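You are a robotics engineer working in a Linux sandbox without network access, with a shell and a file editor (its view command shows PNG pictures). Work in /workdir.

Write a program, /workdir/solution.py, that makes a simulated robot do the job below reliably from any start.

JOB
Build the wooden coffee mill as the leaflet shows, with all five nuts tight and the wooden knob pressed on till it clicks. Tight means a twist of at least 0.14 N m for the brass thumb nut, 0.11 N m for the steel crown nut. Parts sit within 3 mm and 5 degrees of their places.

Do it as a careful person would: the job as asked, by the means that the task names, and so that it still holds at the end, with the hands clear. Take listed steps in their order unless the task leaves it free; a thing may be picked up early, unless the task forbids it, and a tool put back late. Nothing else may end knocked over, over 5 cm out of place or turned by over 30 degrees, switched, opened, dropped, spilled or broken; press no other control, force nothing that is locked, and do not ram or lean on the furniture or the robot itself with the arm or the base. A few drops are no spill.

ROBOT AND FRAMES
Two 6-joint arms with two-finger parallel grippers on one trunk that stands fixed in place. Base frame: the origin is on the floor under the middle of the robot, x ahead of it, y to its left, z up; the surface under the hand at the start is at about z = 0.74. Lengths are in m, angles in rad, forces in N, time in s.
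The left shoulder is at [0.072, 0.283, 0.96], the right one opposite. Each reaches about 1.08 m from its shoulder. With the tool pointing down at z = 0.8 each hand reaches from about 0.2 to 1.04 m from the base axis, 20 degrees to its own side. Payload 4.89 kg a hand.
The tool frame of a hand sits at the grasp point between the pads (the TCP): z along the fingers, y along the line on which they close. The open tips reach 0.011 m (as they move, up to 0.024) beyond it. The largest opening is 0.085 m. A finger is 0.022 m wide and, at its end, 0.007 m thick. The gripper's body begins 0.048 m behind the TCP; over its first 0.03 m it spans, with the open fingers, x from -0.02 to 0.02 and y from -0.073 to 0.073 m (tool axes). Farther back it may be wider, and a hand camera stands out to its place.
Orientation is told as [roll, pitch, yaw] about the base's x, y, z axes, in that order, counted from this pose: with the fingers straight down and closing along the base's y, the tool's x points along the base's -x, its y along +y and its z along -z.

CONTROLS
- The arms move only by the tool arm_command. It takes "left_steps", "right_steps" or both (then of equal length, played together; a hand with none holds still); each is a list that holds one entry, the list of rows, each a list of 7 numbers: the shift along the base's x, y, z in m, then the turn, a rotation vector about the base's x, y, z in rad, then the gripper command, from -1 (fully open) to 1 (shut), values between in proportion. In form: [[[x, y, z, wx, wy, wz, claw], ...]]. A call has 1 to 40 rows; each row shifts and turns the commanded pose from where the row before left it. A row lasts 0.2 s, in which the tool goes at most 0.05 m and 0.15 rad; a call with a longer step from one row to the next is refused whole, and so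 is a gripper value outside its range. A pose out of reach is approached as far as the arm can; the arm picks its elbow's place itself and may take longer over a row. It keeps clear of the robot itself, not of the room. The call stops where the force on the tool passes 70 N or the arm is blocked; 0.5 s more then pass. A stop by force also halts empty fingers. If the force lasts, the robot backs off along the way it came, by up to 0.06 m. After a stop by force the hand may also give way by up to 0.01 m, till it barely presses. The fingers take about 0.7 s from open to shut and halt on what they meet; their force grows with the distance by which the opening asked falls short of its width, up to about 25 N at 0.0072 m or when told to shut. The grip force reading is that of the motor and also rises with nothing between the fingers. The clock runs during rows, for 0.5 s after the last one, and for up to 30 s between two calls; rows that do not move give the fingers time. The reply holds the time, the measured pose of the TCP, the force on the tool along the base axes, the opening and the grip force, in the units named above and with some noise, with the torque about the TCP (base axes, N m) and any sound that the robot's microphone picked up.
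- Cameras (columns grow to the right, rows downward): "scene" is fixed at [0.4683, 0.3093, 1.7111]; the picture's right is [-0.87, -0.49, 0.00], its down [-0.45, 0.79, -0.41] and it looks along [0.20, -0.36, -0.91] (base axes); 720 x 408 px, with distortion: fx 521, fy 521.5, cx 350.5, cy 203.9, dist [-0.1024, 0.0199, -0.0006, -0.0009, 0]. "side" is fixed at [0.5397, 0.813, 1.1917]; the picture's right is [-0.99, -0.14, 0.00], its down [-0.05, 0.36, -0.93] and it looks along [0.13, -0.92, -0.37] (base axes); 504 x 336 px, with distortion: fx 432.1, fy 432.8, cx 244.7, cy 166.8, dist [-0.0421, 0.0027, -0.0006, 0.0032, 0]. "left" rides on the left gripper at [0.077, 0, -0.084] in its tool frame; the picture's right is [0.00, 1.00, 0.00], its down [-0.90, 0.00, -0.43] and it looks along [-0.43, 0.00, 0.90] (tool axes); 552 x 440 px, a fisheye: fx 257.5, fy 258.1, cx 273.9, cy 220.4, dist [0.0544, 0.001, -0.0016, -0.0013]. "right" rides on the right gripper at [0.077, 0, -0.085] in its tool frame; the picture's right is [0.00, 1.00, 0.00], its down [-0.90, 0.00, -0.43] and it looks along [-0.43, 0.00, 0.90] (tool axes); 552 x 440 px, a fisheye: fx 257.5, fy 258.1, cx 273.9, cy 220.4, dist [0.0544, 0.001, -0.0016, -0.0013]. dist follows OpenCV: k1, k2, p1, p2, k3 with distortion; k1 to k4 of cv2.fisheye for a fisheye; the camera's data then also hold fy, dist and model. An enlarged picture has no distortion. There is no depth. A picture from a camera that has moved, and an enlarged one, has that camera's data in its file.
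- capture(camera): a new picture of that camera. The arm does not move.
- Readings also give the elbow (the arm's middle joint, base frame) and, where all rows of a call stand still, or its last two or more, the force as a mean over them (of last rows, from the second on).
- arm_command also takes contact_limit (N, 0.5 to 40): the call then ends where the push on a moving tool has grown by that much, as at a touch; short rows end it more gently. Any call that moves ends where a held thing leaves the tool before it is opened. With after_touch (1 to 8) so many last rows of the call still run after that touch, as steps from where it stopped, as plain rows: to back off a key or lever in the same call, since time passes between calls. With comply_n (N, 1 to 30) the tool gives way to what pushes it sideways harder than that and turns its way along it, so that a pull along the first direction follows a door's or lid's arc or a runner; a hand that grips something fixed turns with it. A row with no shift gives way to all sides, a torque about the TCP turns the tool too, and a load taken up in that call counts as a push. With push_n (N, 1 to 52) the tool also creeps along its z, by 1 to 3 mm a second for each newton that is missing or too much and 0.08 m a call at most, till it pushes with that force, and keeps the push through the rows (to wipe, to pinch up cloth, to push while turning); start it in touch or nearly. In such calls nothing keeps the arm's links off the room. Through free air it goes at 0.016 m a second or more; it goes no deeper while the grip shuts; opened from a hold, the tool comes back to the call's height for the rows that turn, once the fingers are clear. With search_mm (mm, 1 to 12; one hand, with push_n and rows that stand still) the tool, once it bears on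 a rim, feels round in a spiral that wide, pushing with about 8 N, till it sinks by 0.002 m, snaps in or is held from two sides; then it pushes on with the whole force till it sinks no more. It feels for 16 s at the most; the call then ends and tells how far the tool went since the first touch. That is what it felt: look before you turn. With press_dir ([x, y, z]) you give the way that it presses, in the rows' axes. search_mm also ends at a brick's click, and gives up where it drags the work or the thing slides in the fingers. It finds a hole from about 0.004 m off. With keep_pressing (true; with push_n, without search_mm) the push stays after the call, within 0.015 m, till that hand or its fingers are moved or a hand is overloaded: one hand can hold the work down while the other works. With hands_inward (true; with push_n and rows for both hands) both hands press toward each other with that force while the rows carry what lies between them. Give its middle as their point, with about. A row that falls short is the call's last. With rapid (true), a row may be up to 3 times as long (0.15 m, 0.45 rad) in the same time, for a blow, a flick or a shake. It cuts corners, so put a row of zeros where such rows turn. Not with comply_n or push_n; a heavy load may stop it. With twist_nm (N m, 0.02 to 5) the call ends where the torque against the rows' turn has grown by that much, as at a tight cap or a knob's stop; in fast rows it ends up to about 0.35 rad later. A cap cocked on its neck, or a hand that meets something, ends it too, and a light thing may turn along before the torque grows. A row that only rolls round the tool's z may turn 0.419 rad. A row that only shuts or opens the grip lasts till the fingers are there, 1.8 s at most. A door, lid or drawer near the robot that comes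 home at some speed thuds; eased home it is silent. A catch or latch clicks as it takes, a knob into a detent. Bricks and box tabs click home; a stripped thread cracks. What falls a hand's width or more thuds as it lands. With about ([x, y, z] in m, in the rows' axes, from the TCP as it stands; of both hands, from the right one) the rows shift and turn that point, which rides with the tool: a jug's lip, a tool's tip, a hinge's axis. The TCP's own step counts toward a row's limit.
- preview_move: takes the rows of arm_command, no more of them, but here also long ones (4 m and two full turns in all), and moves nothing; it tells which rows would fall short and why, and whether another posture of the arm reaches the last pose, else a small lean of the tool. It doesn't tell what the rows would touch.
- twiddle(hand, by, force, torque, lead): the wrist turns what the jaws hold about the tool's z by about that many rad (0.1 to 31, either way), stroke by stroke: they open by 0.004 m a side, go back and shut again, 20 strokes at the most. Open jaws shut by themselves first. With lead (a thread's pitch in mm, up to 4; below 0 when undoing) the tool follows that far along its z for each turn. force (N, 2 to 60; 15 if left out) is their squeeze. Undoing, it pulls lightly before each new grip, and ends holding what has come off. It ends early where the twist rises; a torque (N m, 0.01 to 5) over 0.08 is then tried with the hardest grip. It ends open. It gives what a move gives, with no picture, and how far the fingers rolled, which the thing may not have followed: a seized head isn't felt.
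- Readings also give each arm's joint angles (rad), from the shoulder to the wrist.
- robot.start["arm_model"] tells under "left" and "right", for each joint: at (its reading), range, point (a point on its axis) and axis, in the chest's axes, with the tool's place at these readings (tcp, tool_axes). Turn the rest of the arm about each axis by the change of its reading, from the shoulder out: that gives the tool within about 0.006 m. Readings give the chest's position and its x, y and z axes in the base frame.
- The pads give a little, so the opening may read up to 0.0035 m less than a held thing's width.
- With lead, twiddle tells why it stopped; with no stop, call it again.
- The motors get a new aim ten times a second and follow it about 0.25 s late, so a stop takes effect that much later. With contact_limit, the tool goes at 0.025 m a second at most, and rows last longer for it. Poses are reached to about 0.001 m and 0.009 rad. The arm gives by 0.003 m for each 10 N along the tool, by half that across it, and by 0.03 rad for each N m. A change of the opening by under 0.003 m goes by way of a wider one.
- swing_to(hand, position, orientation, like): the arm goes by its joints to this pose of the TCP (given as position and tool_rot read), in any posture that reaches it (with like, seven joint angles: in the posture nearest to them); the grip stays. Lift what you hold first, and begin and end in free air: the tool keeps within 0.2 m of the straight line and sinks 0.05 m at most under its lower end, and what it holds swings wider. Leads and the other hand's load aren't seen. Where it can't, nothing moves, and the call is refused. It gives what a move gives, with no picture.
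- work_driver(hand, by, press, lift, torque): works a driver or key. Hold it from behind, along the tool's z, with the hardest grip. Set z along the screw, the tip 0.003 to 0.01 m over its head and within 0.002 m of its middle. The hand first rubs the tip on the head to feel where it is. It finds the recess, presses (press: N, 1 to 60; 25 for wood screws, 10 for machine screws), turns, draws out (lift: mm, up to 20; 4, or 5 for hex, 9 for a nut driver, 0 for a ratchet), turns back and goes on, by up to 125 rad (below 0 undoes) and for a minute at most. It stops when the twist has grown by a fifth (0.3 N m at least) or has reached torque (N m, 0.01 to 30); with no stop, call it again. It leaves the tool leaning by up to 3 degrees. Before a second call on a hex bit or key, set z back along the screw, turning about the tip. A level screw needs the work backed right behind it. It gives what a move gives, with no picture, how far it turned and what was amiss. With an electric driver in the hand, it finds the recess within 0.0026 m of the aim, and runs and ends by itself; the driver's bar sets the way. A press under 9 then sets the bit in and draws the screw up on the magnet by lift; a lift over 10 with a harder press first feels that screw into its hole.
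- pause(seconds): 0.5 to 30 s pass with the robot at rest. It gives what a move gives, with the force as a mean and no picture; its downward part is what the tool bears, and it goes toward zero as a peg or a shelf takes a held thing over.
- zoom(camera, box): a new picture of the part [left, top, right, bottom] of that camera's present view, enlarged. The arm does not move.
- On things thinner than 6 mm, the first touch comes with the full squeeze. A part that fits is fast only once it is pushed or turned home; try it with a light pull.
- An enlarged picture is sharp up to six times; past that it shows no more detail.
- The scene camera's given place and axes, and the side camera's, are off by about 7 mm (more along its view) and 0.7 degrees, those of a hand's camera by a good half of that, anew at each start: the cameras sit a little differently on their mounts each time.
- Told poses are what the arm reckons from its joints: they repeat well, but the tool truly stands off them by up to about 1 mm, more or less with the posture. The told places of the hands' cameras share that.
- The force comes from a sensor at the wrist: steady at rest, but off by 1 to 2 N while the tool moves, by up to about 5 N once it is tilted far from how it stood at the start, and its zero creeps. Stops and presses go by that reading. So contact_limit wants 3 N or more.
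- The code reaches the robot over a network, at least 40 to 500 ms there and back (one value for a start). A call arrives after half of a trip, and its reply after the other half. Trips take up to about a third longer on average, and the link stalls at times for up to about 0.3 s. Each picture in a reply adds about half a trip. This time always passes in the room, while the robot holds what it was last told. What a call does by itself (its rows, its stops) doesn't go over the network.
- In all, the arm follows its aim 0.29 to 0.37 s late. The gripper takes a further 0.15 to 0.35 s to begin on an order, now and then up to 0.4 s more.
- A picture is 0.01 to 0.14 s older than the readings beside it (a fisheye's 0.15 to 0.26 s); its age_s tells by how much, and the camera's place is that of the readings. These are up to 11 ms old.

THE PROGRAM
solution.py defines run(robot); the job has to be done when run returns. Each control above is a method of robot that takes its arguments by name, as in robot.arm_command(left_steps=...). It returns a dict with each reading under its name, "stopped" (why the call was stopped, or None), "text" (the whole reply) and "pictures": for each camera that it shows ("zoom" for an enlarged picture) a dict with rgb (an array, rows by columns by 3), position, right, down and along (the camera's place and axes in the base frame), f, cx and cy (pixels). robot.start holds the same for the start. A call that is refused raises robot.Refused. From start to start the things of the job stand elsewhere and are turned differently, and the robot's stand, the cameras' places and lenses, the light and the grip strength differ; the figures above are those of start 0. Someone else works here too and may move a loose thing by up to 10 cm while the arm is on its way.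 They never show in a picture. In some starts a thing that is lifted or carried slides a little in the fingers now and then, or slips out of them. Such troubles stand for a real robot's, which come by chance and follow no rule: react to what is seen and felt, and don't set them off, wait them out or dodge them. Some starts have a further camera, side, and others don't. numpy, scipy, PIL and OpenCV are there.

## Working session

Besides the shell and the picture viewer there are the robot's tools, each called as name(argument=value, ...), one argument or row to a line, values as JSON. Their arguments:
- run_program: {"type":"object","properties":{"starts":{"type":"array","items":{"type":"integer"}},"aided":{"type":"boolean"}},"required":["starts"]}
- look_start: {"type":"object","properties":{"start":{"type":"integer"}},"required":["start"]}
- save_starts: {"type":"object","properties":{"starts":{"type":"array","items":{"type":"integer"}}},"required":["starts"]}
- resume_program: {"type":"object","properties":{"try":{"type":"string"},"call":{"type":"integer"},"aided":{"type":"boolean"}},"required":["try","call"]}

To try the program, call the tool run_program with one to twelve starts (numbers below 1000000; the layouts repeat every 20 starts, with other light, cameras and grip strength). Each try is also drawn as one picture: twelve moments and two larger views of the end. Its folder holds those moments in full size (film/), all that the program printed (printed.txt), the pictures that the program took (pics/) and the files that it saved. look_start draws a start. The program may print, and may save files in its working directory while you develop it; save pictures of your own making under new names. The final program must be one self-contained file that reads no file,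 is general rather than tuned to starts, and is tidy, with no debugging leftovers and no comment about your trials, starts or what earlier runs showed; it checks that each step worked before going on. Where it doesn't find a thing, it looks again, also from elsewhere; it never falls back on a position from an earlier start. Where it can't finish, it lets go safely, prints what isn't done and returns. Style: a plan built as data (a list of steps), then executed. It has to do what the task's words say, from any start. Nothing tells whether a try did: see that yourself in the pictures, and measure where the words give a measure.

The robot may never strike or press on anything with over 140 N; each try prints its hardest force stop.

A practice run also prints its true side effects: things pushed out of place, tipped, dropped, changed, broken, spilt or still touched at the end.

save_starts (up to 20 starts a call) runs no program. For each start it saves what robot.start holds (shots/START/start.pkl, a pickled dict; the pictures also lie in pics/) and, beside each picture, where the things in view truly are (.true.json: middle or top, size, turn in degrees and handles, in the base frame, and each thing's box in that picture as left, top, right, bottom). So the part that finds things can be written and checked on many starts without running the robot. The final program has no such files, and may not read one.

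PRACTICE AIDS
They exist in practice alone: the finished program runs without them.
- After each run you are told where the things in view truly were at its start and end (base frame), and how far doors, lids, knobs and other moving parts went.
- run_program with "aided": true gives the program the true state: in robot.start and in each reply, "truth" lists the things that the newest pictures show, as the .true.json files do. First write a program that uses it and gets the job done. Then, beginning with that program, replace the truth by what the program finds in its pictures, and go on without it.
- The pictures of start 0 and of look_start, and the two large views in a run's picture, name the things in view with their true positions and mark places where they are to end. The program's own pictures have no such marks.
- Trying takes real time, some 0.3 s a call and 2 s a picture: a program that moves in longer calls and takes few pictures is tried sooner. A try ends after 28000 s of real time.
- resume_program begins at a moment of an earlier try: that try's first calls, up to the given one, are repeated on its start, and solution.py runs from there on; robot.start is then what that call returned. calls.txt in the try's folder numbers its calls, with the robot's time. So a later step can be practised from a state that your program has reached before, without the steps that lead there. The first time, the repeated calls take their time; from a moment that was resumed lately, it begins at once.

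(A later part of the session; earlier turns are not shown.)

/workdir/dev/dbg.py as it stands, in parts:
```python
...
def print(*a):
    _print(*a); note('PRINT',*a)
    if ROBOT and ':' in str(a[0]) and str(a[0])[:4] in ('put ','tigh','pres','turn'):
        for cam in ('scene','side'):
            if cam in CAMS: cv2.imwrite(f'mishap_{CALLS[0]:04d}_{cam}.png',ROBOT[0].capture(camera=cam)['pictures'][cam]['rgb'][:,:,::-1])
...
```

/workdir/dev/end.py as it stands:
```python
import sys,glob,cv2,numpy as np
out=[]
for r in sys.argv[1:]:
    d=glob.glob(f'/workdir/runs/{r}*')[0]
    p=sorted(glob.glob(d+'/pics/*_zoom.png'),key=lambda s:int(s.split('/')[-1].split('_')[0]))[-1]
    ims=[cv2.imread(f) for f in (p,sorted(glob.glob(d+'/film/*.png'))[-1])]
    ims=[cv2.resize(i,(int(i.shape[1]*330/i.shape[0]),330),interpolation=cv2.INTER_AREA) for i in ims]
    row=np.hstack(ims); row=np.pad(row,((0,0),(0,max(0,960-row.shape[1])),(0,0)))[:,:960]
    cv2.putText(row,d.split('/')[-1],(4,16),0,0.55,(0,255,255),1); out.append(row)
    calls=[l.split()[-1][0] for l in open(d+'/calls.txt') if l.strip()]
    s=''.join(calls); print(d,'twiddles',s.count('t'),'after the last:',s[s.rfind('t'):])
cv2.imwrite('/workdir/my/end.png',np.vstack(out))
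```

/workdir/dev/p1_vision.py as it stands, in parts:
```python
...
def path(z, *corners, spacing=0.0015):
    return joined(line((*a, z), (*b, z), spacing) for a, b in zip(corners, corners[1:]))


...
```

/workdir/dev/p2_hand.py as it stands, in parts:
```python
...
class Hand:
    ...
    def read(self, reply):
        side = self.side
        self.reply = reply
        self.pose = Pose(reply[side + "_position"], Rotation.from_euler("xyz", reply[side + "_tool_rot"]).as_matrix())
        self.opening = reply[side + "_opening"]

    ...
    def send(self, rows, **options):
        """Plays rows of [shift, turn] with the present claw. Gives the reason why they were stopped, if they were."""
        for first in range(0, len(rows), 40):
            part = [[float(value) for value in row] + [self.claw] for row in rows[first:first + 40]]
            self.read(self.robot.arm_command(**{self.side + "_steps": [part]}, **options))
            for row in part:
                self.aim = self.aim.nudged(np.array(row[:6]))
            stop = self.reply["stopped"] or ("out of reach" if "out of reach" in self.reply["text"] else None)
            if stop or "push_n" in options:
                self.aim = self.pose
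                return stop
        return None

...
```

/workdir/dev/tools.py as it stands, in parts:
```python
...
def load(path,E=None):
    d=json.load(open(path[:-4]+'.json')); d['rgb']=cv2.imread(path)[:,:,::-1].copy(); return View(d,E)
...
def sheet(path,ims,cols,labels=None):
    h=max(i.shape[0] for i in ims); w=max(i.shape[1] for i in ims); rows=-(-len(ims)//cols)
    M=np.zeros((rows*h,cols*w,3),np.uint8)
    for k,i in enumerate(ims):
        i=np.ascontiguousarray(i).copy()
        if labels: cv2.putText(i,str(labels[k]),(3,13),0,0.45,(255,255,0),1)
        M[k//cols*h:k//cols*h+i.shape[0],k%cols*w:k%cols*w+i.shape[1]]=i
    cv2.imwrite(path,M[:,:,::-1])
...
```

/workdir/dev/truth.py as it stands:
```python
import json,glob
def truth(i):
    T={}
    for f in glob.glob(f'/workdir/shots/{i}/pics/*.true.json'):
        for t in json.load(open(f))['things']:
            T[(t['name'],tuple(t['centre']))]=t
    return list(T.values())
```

View /workdir/my/end.png

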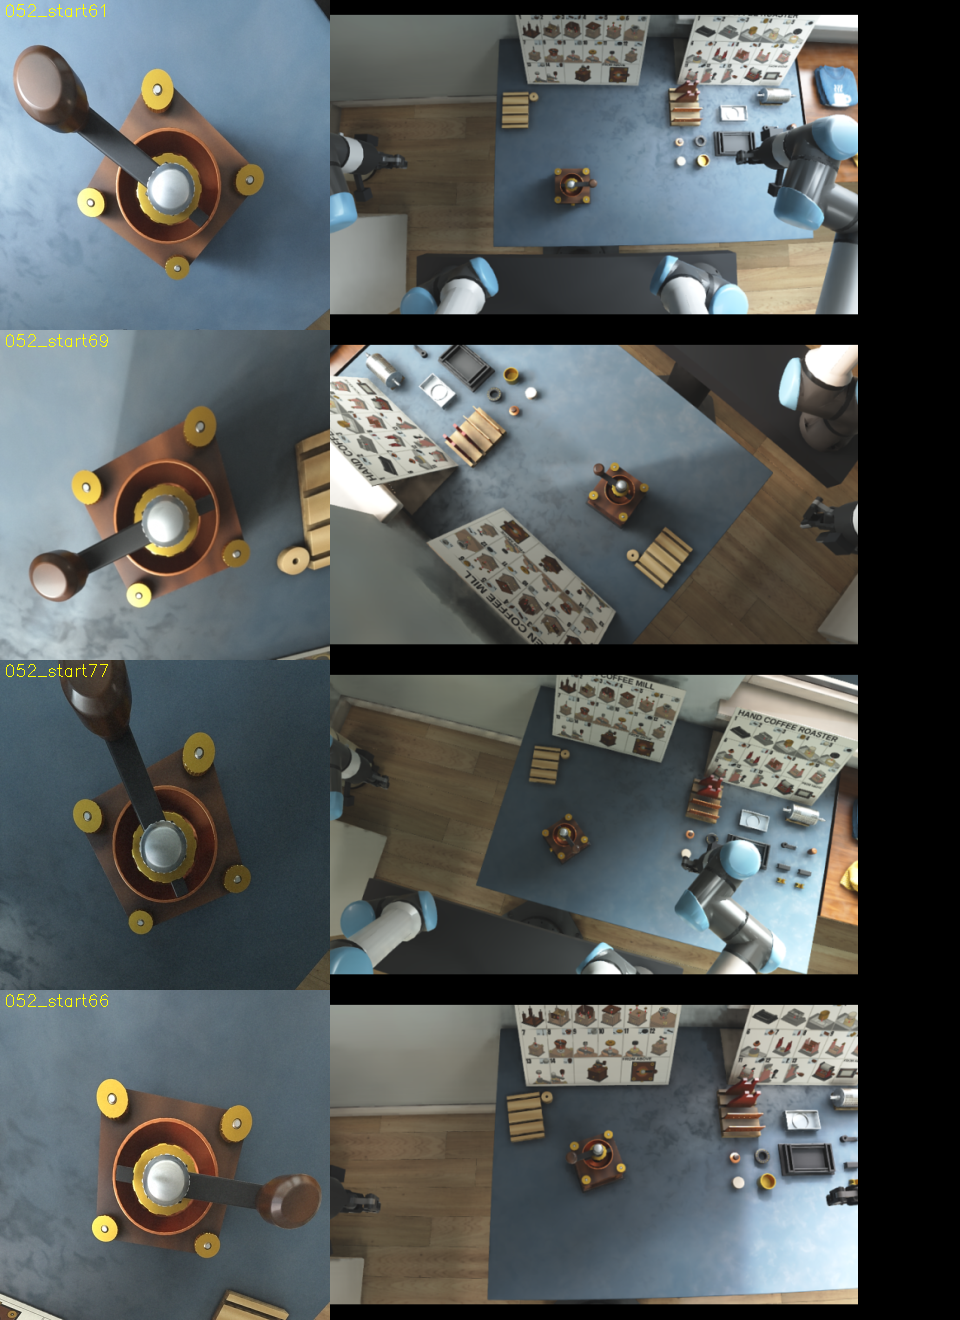

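run_program(
  starts=[62,64,65,71],
)

```text
start 62: the program ran to its end; ended at 1720 s after 741 calls; force stops 0; side effects: none; picture: runs/053_start62/film.png
truly, at the start (base frame, m): mill frame middle [0.586, 0.056, 0.794], turned -97.0 degrees; grounds drawer middle [0.449, 0.237, 0.761], turned 75.0 degrees; mill wall panel middle [0.658, 0.235, 0.781], turned -87.0 degrees; mill wall panel middle [0.694, 0.237, 0.781], turned -87.0 degrees; mill wall panel middle [0.73, 0.238, 0.781], turned -87.0 degrees; mill front rail middle [0.622, 0.233, 0.759], turned -87.0 degrees; mill top plate middle [0.763, 0.032, 0.745], turned -2.0 degrees; steel ring burr middle [0.783, -0.153, 0.752], turned 148.0 degrees; burr spindle middle [0.729, 0.17, 0.806], turned -87.0 degrees; copper bean hopper middle [0.527, -0.107, 0.76], turned -119.0 degrees; steel spacer middle [0.721, 0.122, 0.746], turned 2.0 degrees; notched grind wheel middle [0.625, -0.109, 0.744], turned 38.0 degrees; black lock ring middle [0.696, -0.079, 0.744], turned 51.0 degrees; mill crank arm middle [0.459, 0.114, 0.753], turned 173.0 degrees; brass thumb nut middle [0.792, 0.214, 0.746], turned 20.0 degrees; brass thumb nut middle [0.8, -0.083, 0.746], turned 35.0 degrees
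truly, at the end (base frame, m): mill frame middle [0.586, 0.057, 0.794], turned -99.0 degrees; grounds drawer middle [0.573, 0.058, 0.775], turned -99.0 degrees; mill wall panel middle [0.579, 0.012, 0.789], turned -9.0 degrees; mill wall panel middle [0.631, 0.05, 0.789], turned -99.0 degrees; mill wall panel middle [0.593, 0.101, 0.789], turned -9.0 degrees; mill front rail middle [0.542, 0.063, 0.811], turned -99.0 degrees; mill top plate middle [0.586, 0.056, 0.829], turned -9.0 degrees; steel ring burr middle [0.586, 0.056, 0.83], turned 169.0 degrees; burr spindle middle [0.586, 0.056, 0.871], turned -103.0 degrees; copper bean hopper middle [0.586, 0.056, 0.854], turned -108.0 degrees; steel spacer middle [0.586, 0.056, 0.88], turned -91.0 degrees; notched grind wheel middle [0.586, 0.056, 0.89], turned 58.0 degrees; black lock ring middle [0.586, 0.056, 0.898], turned 70.0 degrees; mill crank arm middle [0.579, 0.025, 0.914], turned -102.0 degrees; brass thumb nut middle [0.548, 0.109, 0.84], turned -11.0 degrees; brass thumb nut middle [0.624, 0.004, 0.84], turned 16.0 degrees
put the left wall in: the wall panel has slipped from the fingers
The coffee mill is built.

start 64: the program ran to its end; ended at 1345 s after 617 calls; force stops 0; side effects: none; picture: runs/053_start64/film.png
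truly, at the start (base frame, m): mill frame middle [0.627, -0.043, 0.794], turned 157.0 degrees; grounds drawer middle [0.561, 0.137, 0.761], turned -7.0 degrees; mill wall panel middle [0.735, 0.163, 0.781], turned -90.0 degrees; mill wall panel middle [0.771, 0.163, 0.781], turned -90.0 degrees; mill wall panel middle [0.807, 0.163, 0.781], turned -90.0 degrees; mill front rail middle [0.699, 0.163, 0.759], turned -90.0 degrees; mill top plate middle [0.791, -0.029, 0.745], turned -80.0 degrees; steel ring burr middle [0.936, -0.318, 0.752], turned 113.0 degrees; burr spindle middle [0.803, 0.095, 0.806], turned -90.0 degrees; copper bean hopper middle [0.802, -0.265, 0.76], turned -125.0 degrees; steel spacer middle [0.858, -0.175, 0.746], turned -29.0 degrees; notched grind wheel middle [0.587, -0.267, 0.744], turned -169.0 degrees; black lock ring middle [0.76, -0.14, 0.744], turned 38.0 degrees; mill crank arm middle [0.455, -0.098, 0.753], turned -43.0 degrees; brass thumb nut middle [0.63, -0.171, 0.746], turned 87.0 degrees; brass thumb nut middle [0.483, 0.055, 0.746], turned 63.0 degrees
truly, at the end (base frame, m): mill frame middle [0.627, -0.043, 0.794], turned 157.0 degrees; grounds drawer middle [0.633, -0.032, 0.775], turned 157.0 degrees; mill wall panel middle [0.585, -0.026, 0.789], turned -113.0 degrees; mill wall panel middle [0.61, -0.085, 0.789], turned -23.0 degrees; mill wall panel middle [0.668, -0.06, 0.789], turned -113.0 degrees; mill front rail middle [0.644, -0.002, 0.811], turned -23.0 degrees; mill top plate middle [0.626, -0.043, 0.829], turned 157.0 degrees; steel ring burr middle [0.936, -0.318, 0.752], turned 113.0 degrees; burr spindle middle [0.802, 0.095, 0.806], turned -90.0 degrees; copper bean hopper middle [0.802, -0.262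, 0.76], turned -125.0 degrees; steel spacer middle [0.858, -0.175, 0.746], turned -29.0 degrees; notched grind wheel middle [0.587, -0.267, 0.744], turned -169.0 degrees; black lock ring middle [0.76, -0.14, 0.744], turned 38.0 degrees; mill crank arm middle [0.455, -0.098, 0.753], turned -43.0 degrees; brass thumb nut middle [0.63, -0.172, 0.746], turned 81.0 degrees; brass thumb nut middle [0.483, 0.055, 0.746], turned 63.0 degrees
put the drawer in: the drawer meets no seat
put the left wall in: the wall panel has slipped from the fingers
put the top plate on: the fingers came down on something
put thumb nut 1 on its stud: the right hand was stopped: stopped in row 10 (right hand): the held thing left the tool; the commanded pose is now the measured one
put thumb nut 1 on its stud: the thumb nut meets no seat
put thumb nut 1 on its stud: the thumb nut has slipped from the fingers
put thumb nut 1 on its stud: the thumb nut meets no seat
put thumb nut 1 on its stud: the fingers came down on something
put thumb nut 1 on its stud: the fingers came down on something
put thumb nut 1 on its stud: the fingers came down on something
Not done: put thumb nut 1 on its stud; tighten thumb nut 1; put thumb nut 3 on its stud; tighten thumb nut 3; put thumb nut 2 on its stud; tighten thumb nut 2; put thumb nut 4 on its stud; tighten thumb nut 4; put the ring burr in; put the spindle in; put the hopper on; put the spacer on; put the grind wheel on; put the lock ring on; put the crank on; put the crown nut on; tighten the crown nut; press the knob on; turn the crank to the side; stand clear

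start 65: the program ran to its end; ended at 1870 s after 795 calls; force stops 0; side effects: none; picture: runs/053_start65/film.png
truly, at the start (base frame, m): mill frame middle [0.582, -0.018, 0.794], turned 69.0 degrees; grounds drawer middle [0.385, 0.127, 0.761], turned -35.0 degrees; mill wall panel middle [0.592, 0.269, 0.781], turned -89.0 degrees; mill wall panel middle [0.628, 0.27, 0.781], turned -89.0 degrees; mill wall panel middle [0.664, 0.27, 0.781], turned -89.0 degrees; mill front rail middle [0.556, 0.269, 0.759], turned -89.0 degrees; mill top plate middle [0.751, 0.081, 0.745], turned -79.0 degrees; steel ring burr middle [0.782, -0.066, 0.752], turned -91.0 degrees; burr spindle middle [0.661, 0.202, 0.806], turned -89.0 degrees; copper bean hopper middle [0.739, -0.175, 0.76], turned -80.0 degrees; steel spacer middle [0.5, -0.138, 0.746], turned 143.0 degrees; notched grind wheel middle [0.409, 0.022, 0.744], turned -95.0 degrees; black lock ring middle [0.603, -0.136, 0.744], turned 6.0 degrees; mill crank arm middle [0.394, -0.134, 0.753], turned -153.0 degrees; brass thumb nut middle [0.609, 0.095, 0.746], turned -51.0 degrees; brass thumb nut middle [0.821, -0.232, 0.746], turned -86.0 degrees
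truly, at the end (base frame, m): mill frame middle [0.58, -0.017, 0.794], turned 68.0 degrees; grounds drawer middle [0.593, -0.021, 0.775], turned 68.0 degrees; mill wall panel middle [0.597, 0.024, 0.789], turned -22.0 degrees; mill wall panel middle [0.538, 0.0, 0.789], turned -112.0 degrees; mill wall panel middle [0.563, -0.059, 0.789], turned -22.0 degrees; mill front rail middle [0.622, -0.033, 0.811], turned -112.0 degrees; mill top plate middle [0.58, -0.017, 0.829], turned -112.0 degrees; steel ring burr middle [0.581, -0.017, 0.83], turned -83.0 degrees; burr spindle middle [0.58, -0.018, 0.871], turned -113.0 degrees; copper bean hopper middle [0.581, -0.017, 0.854], turned 68.0 degrees; steel spacer middle [0.581, -0.017, 0.88], turned 151.0 degrees; notched grind wheel middle [0.581, -0.017, 0.89], turned -116.0 degrees; black lock ring middle [0.581, -0.017, 0.898], turned -31.0 degrees; mill crank arm middle [0.593, 0.012, 0.914], turned 67.0 degrees; brass thumb nut middle [0.64, 0.009, 0.84], turned -12.0 degrees; brass thumb nut middle [0.555, 0.043, 0.84], turned -37.0 degrees
put thumb nut 3 on its stud: the fingers came down on something
press the knob on: the right hand was stopped: stopped in row 13 (right hand): the held thing left the tool; the commanded pose is now the measured one
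The coffee mill is built.

start 71: the program ran to its end; ended at 1622 s after 723 calls; force stops 0; side effects: none; picture: runs/053_start71/film.png
truly, at the start (base frame, m): mill frame middle [0.645, 0.064, 0.794], turned -111.0 degrees; grounds drawer middle [0.496, 0.226, 0.761], turned 82.0 degrees; mill wall panel middle [0.748, 0.259, 0.781], turned -100.0 degrees; mill wall panel middle [0.783, 0.253, 0.781], turned -100.0 degrees; mill wall panel middle [0.818, 0.247, 0.781], turned -100.0 degrees; mill front rail middle [0.712, 0.266, 0.759], turned -100.0 degrees; mill top plate middle [0.808, 0.065, 0.745], turned -94.0 degrees; steel ring burr middle [0.76, -0.091, 0.752], turned 105.0 degrees; burr spindle middle [0.803, 0.181, 0.806], turned -100.0 degrees; copper bean hopper middle [0.953, -0.23, 0.76], turned 93.0 degrees; steel spacer middle [0.477, -0.146, 0.746], turned -177.0 degrees; notched grind wheel middle [0.83, -0.232, 0.744], turned 5.0 degrees; black lock ring middle [0.51, -0.048, 0.744], turned 17.0 degrees; mill crank arm middle [0.657, -0.086, 0.753], turned 156.0 degrees; brass thumb nut middle [0.496, 0.092, 0.746], turned 108.0 degrees; brass thumb nut middle [0.687, -0.161, 0.746], turned 126.0 degrees
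truly, at the end (base frame, m): mill frame middle [0.644, 0.065, 0.794], turned -112.0 degrees; grounds drawer middle [0.631, 0.069, 0.775], turned -112.0 degrees; mill wall panel middle [0.627, 0.023, 0.789], turned 158.0 degrees; mill wall panel middle [0.686, 0.047, 0.789], turned -112.0 degrees; mill wall panel middle [0.661, 0.106, 0.789], turned 158.0 degrees; mill front rail middle [0.603, 0.082, 0.811], turned -112.0 degrees; mill top plate middle [0.644, 0.065, 0.829], turned -112.0 degrees; steel ring burr middle [0.645, 0.066, 0.83], turned 113.0 degrees; burr spindle middle [0.645, 0.066, 0.871], turned -115.0 degrees; copper bean hopper middle [0.645, 0.066, 0.854], turned 68.0 degrees; steel spacer middle [0.645, 0.066, 0.88], turned -170.0 degrees; notched grind wheel middle [0.645, 0.065, 0.89], turned 117.0 degrees; black lock ring middle [0.645, 0.065, 0.898], turned 8.0 degrees; mill crank arm middle [0.632, 0.037, 0.914], turned -115.0 degrees; brass thumb nut middle [0.584, 0.039, 0.84], turned 97.0 degrees; brass thumb nut middle [0.619, 0.125, 0.84], turned 134.0 degrees
The coffee mill is built.
```

```bash
cd /workdir; python3 dev/end.py 053_start62 053_start64 053_start65 053_start71 | cut -c1-150; ls runs/053_start64/film; python3 - <<'E'
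import json,glob,os
d='/workdir/runs/053_start64'
calls=[l.split() for l in open(d+'/calls.txt') if l.strip()]
z=[c for c in calls if c[-1]=='zoom']; ps=sorted(glob.glob(d+'/pics/*_zoom.json'),key=lambda s:int(os.path.basename(s).split('_')[0]))
print(len(z),len(ps))
for c,p in zip(z,ps):
    j=json.load(open(p))
    if float(c[1])>560 and j['position'][2]<1.1: print(c[0],c[1],os.path.basename(p)[:-10],[round(v,3) for v in j['position']],end=' | ')
E
```

```text
/workdir/runs/053_start62 twiddles 5 after the last: taaaaaaaaaazaaaazaazzzaaaaaaaaaaaazzzaaaaaaaaaaaaaazzzaaaaaaaaaaaaaazzza
/workdir/runs/053_start64 twiddles 0 after the last: a
/workdir/runs/053_start65 twiddles 5 after the last: taaaaaaaaazaaaazaaaaaaazazazaazazazazazazazazazazaazazaazaaaaaazaazzzaaaaaaaaaaaazzzaaaaaaaaaaaaa
/workdir/runs/053_start71 twiddles 5 after the last: taaaaaaaaaazaaaaaazaazzzaaaaaaaaaaazzzaaaaaaaaaaaaazzzaaaaaaaaaaaaazzza
00_0s.png
01_49s.png
02_85s.png
03_152s.png
04_219s.png
05_329s.png
06_408s.png
07_571s.png
08_805s.png
09_1008s.png
10_1184s.png
11_1345s.png
196 196
249 562.0 288 [0.807, 0.241, 0.907] | 252 568.0 291 [0.642, -0.002, 1.026] | 253 568.2 292 [0.642, -0.002, 1.026] | 261 587.6 301 [0.752, 0.162, 1.008] | 263 590.8 303 [0.698, 0.162, 0.996] | 270 602.0 311 [0.698, 0.239, 0.869] | 273 608.0 314 [0.584, -0.026, 0.988] | 274 608.2 315 [0.584, -0.026, 0.988] | 284 629.6 325 [0.79, -0.028, 0.945] | 312 692.4 355 [0.779, -0.003, 0.935] | 317 702.4 360 [0.832, -0.071, 0.848] | 320 709.8 364 [0.585, -0.028, 0.973] | 321 710.1 365 [0.585, -0.028, 0.973] | 333 734.2 377 [0.709, -0.32, 0.877] | 339 745.6 383 [0.635, -0.319, 0.852] | 366 805.1 412 [0.808, -0.317, 0.878] | 368 807.6 414 [0.811, -0.317, 0.879] | 376 822.2 422 [0.791, -0.244, 0.851] | 379 829.2 425 [0.564, -0.067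, 0.976] | 380 829.5 426 [0.564, -0.067, 0.976] | 381 829.7 427 [0.565, -0.066, 0.976] | 419 908.4 467 [0.631, -0.17, 0.877] | 421 910.0 469 [0.631, -0.168, 0.876] | 426 920.5 474 [0.592, -0.238, 0.851] | 451 975.6 500 [0.809, -0.318, 0.878] | 453 982.3 502 [0.811, -0.322, 0.878] | 461 1001.1 510 [0.791, -0.245, 0.852] | 464 1008.0 514 [0.565, -0.065, 0.976] | 465 1008.2 515 [0.565, -0.065, 0.976] | 466 1008.5 516 [0.565, -0.065, 0.976] | 503 1087.1 554 [0.812, -0.33, 0.904] | 505 1088.5 556 [0.812, -0.327, 0.904] | 507 1092.1 558 [0.646, -0.097, 0.971] | 509 1094.0 560 [0.639, -0.093, 0.981] | 512 1104.0 563 [0.607, 0.054, 0.889] | 515 1113.9 566 [0.653, -0.43, 0.878] | 517 1119.0 569 [0.812, -0.33, 0.889] | 548 1183.8 601 [0.557, -0.102, 0.888] | 550 1189.3 603 [0.812, -0.33, 0.898] | 552 1194.6 605 [0.559, -0.101, 0.884] | 554 1202.4 607 [0.81, -0.334, 0.904] | 556 1205.3 609 [0.657, -0.44, 0.877] | 558 1210.8 611 [0.813, -0.329, 0.888] | 590 1277.2 644 [0.811, -0.328, 0.904] | 592 1282.7 646 [0.548, -0.065, 0.896] | 594 1285.6 648 [0.657, -0.088, 0.982] | 596 1287.5 650 [0.654, -0.088, 0.972] | 598 1291.1 652 [0.809, -0.333, 0.904] | 601 1302.7 655 [0.564, 0.254, 0.891] | 603 1307.7 657 [0.608, 0.051, 0.889] | 606 1321.0 661 [0.812, -0.328, 0.888] | 
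```

View /workdir/my/end.png

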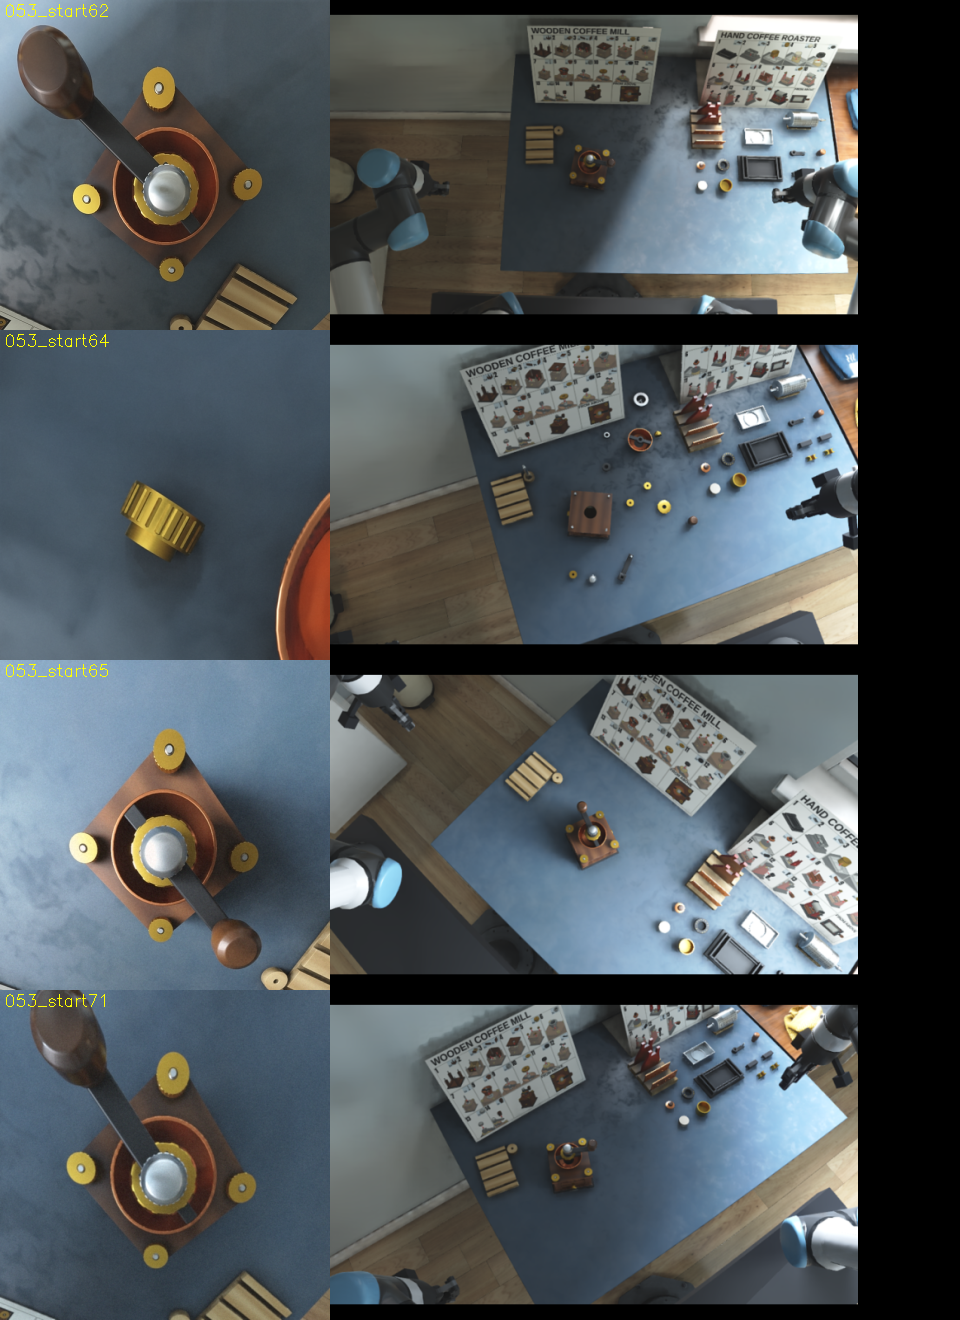

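```bash
cd /workdir; python3 - <<'E'
exec(open('/workdir/dev/tools.py').read())
ns=[377,383,412,414,422,425,426,427,467,474,500,502,510,515,516,554,556,569,603,607,611,644,652,661]
ims=[]
for n in ns:
    im=cv2.imread(f'/workdir/runs/053_start64/pics/{n:03d}_zoom.png')[:,:,::-1]; im=np.clip(im*1.4,0,255).astype(np.uint8); ims.append(cv2.resize(im,None,fx=250/max(im.shape),fy=250/max(im.shape),interpolation=cv2.INTER_AREA))
sheet('/workdir/my/m.png',ims,6,ns)
E
sed -n 333,345p runs/053_start64/calls.txt | tr '\n' ';'; echo; sed -n 366,430p runs/053_start64/calls.txt | sed 's/arm_command/a/' | tr '\n' ';'; echo;  sed -n 451,525p runs/053_start64/calls.txt | sed 's/arm_command/a/' | tr '\n' ';'
```

```text
333 734.2 s zoom;334 735.8 s arm_command;335 739.7 s arm_command;336 741.3 s arm_command;337 744.2 s arm_command;338 745.5 s arm_command;339 745.6 s zoom;340 747.5 s arm_command;341 750.0 s arm_command;342 751.3 s arm_command;343 752.7 s arm_command;344 754.3 s arm_command;345 758.2 s arm_command;
366 805.1 s zoom;367 807.5 s a;368 807.6 s zoom;369 809.1 s a;370 813.5 s a;371 814.7 s a;372 816.2 s a;373 817.8 s a;374 820.5 s a;375 822.1 s a;376 822.2 s zoom;377 824.1 s a;378 829.1 s a;379 829.2 s zoom;380 829.5 s zoom;381 829.7 s zoom;382 832.2 s a;383 833.3 s a;384 834.9 s a;385 836.5 s a;386 838.0 s a;387 839.6 s a;388 841.4 s a;389 844.5 s a;390 845.9 s a;391 850.5 s a;392 851.6 s a;393 852.9 s a;394 854.2 s a;395 856.0 s a;396 857.4 s a;397 859.1 s a;398 863.5 s a;399 866.5 s a;400 866.6 s zoom;401 869.0 s a;402 869.2 s zoom;403 871.4 s a;404 871.5 s zoom;405 875.4 s a;406 878.6 s a;407 878.7 s zoom;408 881.2 s a;409 881.4 s zoom;410 883.6 s a;411 883.7 s zoom;412 886.4 s a;413 886.5 s zoom;414 888.8 s a;415 888.9 s zoom;416 891.4 s a;417 891.5 s zoom;418 908.1 s a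;419 908.4 s zoom;420 909.9 s a;421 910.0 s zoom;422 912.0 s a;423 916.2 s a;424 919.0 s a;425 920.3 s a;426 920.5 s zoom;427 922.3 s a;428 923.7 s a;429 925.5 s a;430 929.8 s a;
451 975.6 s zoom;452 982.1 s a;453 982.3 s zoom;454 983.8 s a;455 992.6 s a;456 993.8 s a;457 995.3 s a;458 996.9 s a;459 999.6 s a;460 1001.0 s a;461 1001.1 s zoom;462 1003.1 s a;463 1007.9 s a;464 1008.0 s zoom;465 1008.2 s zoom;466 1008.5 s zoom;467 1010.9 s a;468 1012.1 s a;469 1013.7 s a;470 1015.2 s a;471 1016.8 s a;472 1018.6 s a;473 1021.7 s a;474 1023.1 s a;475 1027.7 s a;476 1028.8 s a;477 1030.2 s a;478 1031.9 s a;479 1033.7 s a;480 1035.0 s a;481 1036.8 s a;482 1041.2 s a;483 1044.2 s a;484 1044.3 s zoom;485 1046.8 s a;486 1046.9 s zoom;487 1049.2 s a;488 1049.3 s zoom;489 1053.2 s a;490 1056.3 s a;491 1056.5 s zoom;492 1058.9 s a;493 1059.1 s zoom;494 1061.3 s a;495 1061.5 s zoom;496 1064.1 s a;497 1064.2 s zoom;498 1066.5 s a;499 1066.7 s zoom;500 1069.1 s a;501 1069.2 s zoom;502 1086.9 s a;503 1087.1 s zoom;504 1088.3 s a;505 1088.5 s zoom;506 1092.0 s a;507 1092.1 s zoom;508 1093.8 s a;509 1094.0 s zoom;510 1098.9 s a;511 1103.9 s a;512 1104.0 s zoom;513 1109.1 s a;514 1113.7 s a;515 1113.9 s zoom;516 1118.8 s a;517 1119.0 s zoom;518 1119.6 s preview_move;519 1119.8 s preview_move;520 1121.3 s a;521 1125.5 s a;522 1127.7 s a;523 1129.2 s a;524 1130.8 s a;525 1132.1 s a;
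```

View /workdir/my/m.png

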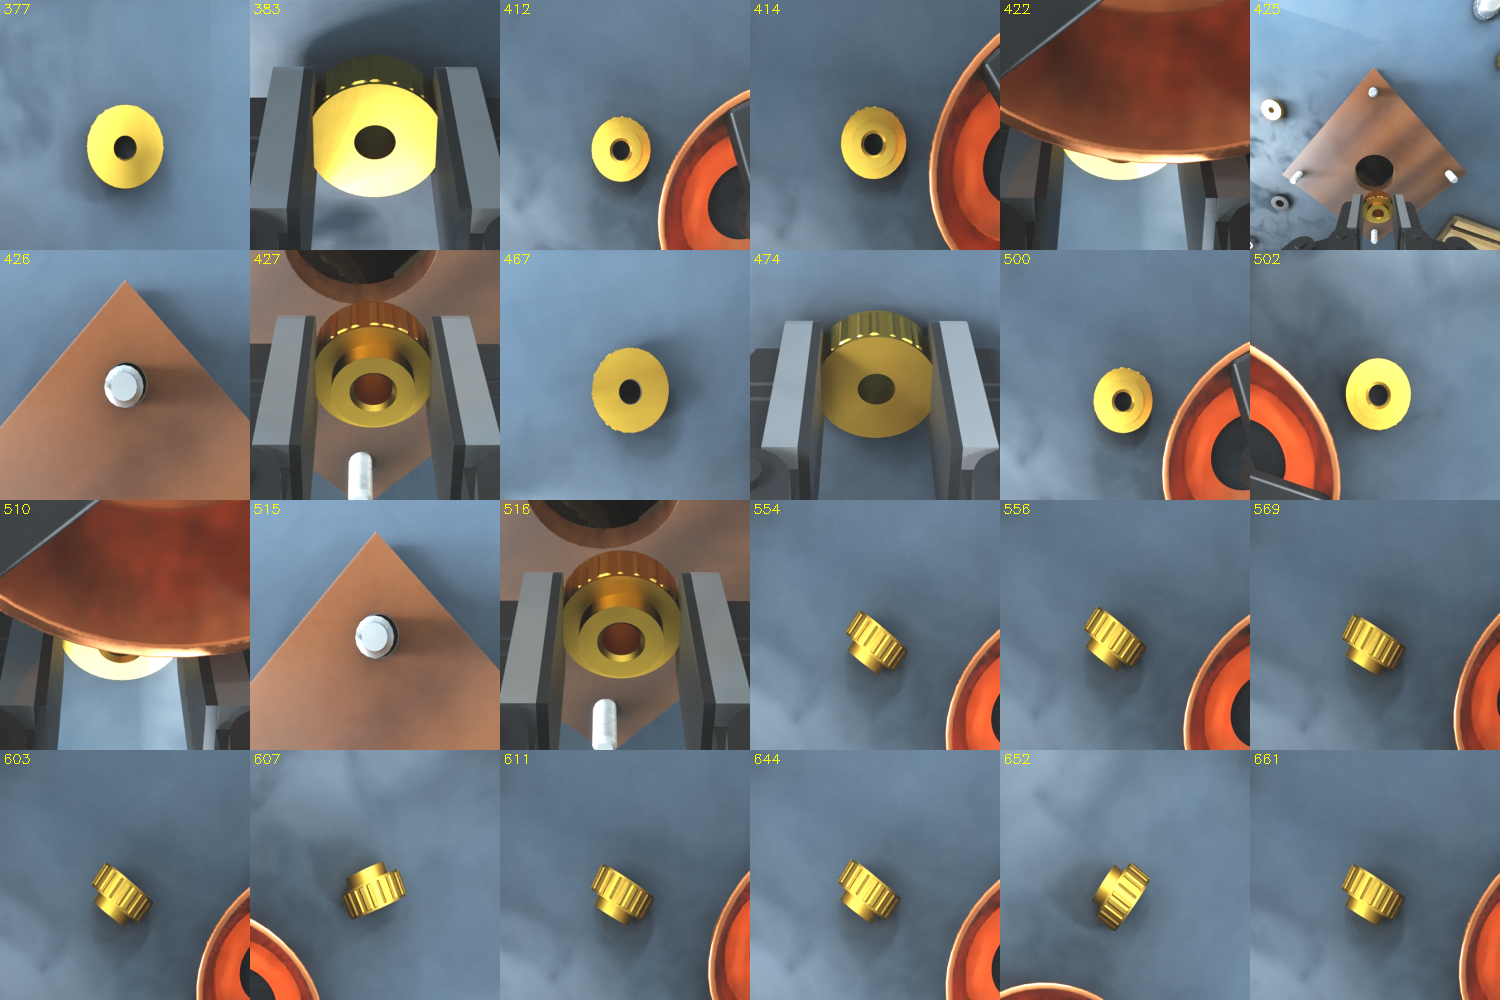

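save_starts(
  starts=[64],
)

```text
shots/64: start.pkl, pics/000_scene.true.json, pics/000_right.true.json, pics/000_left.true.json, pics/000_side.true.json
```

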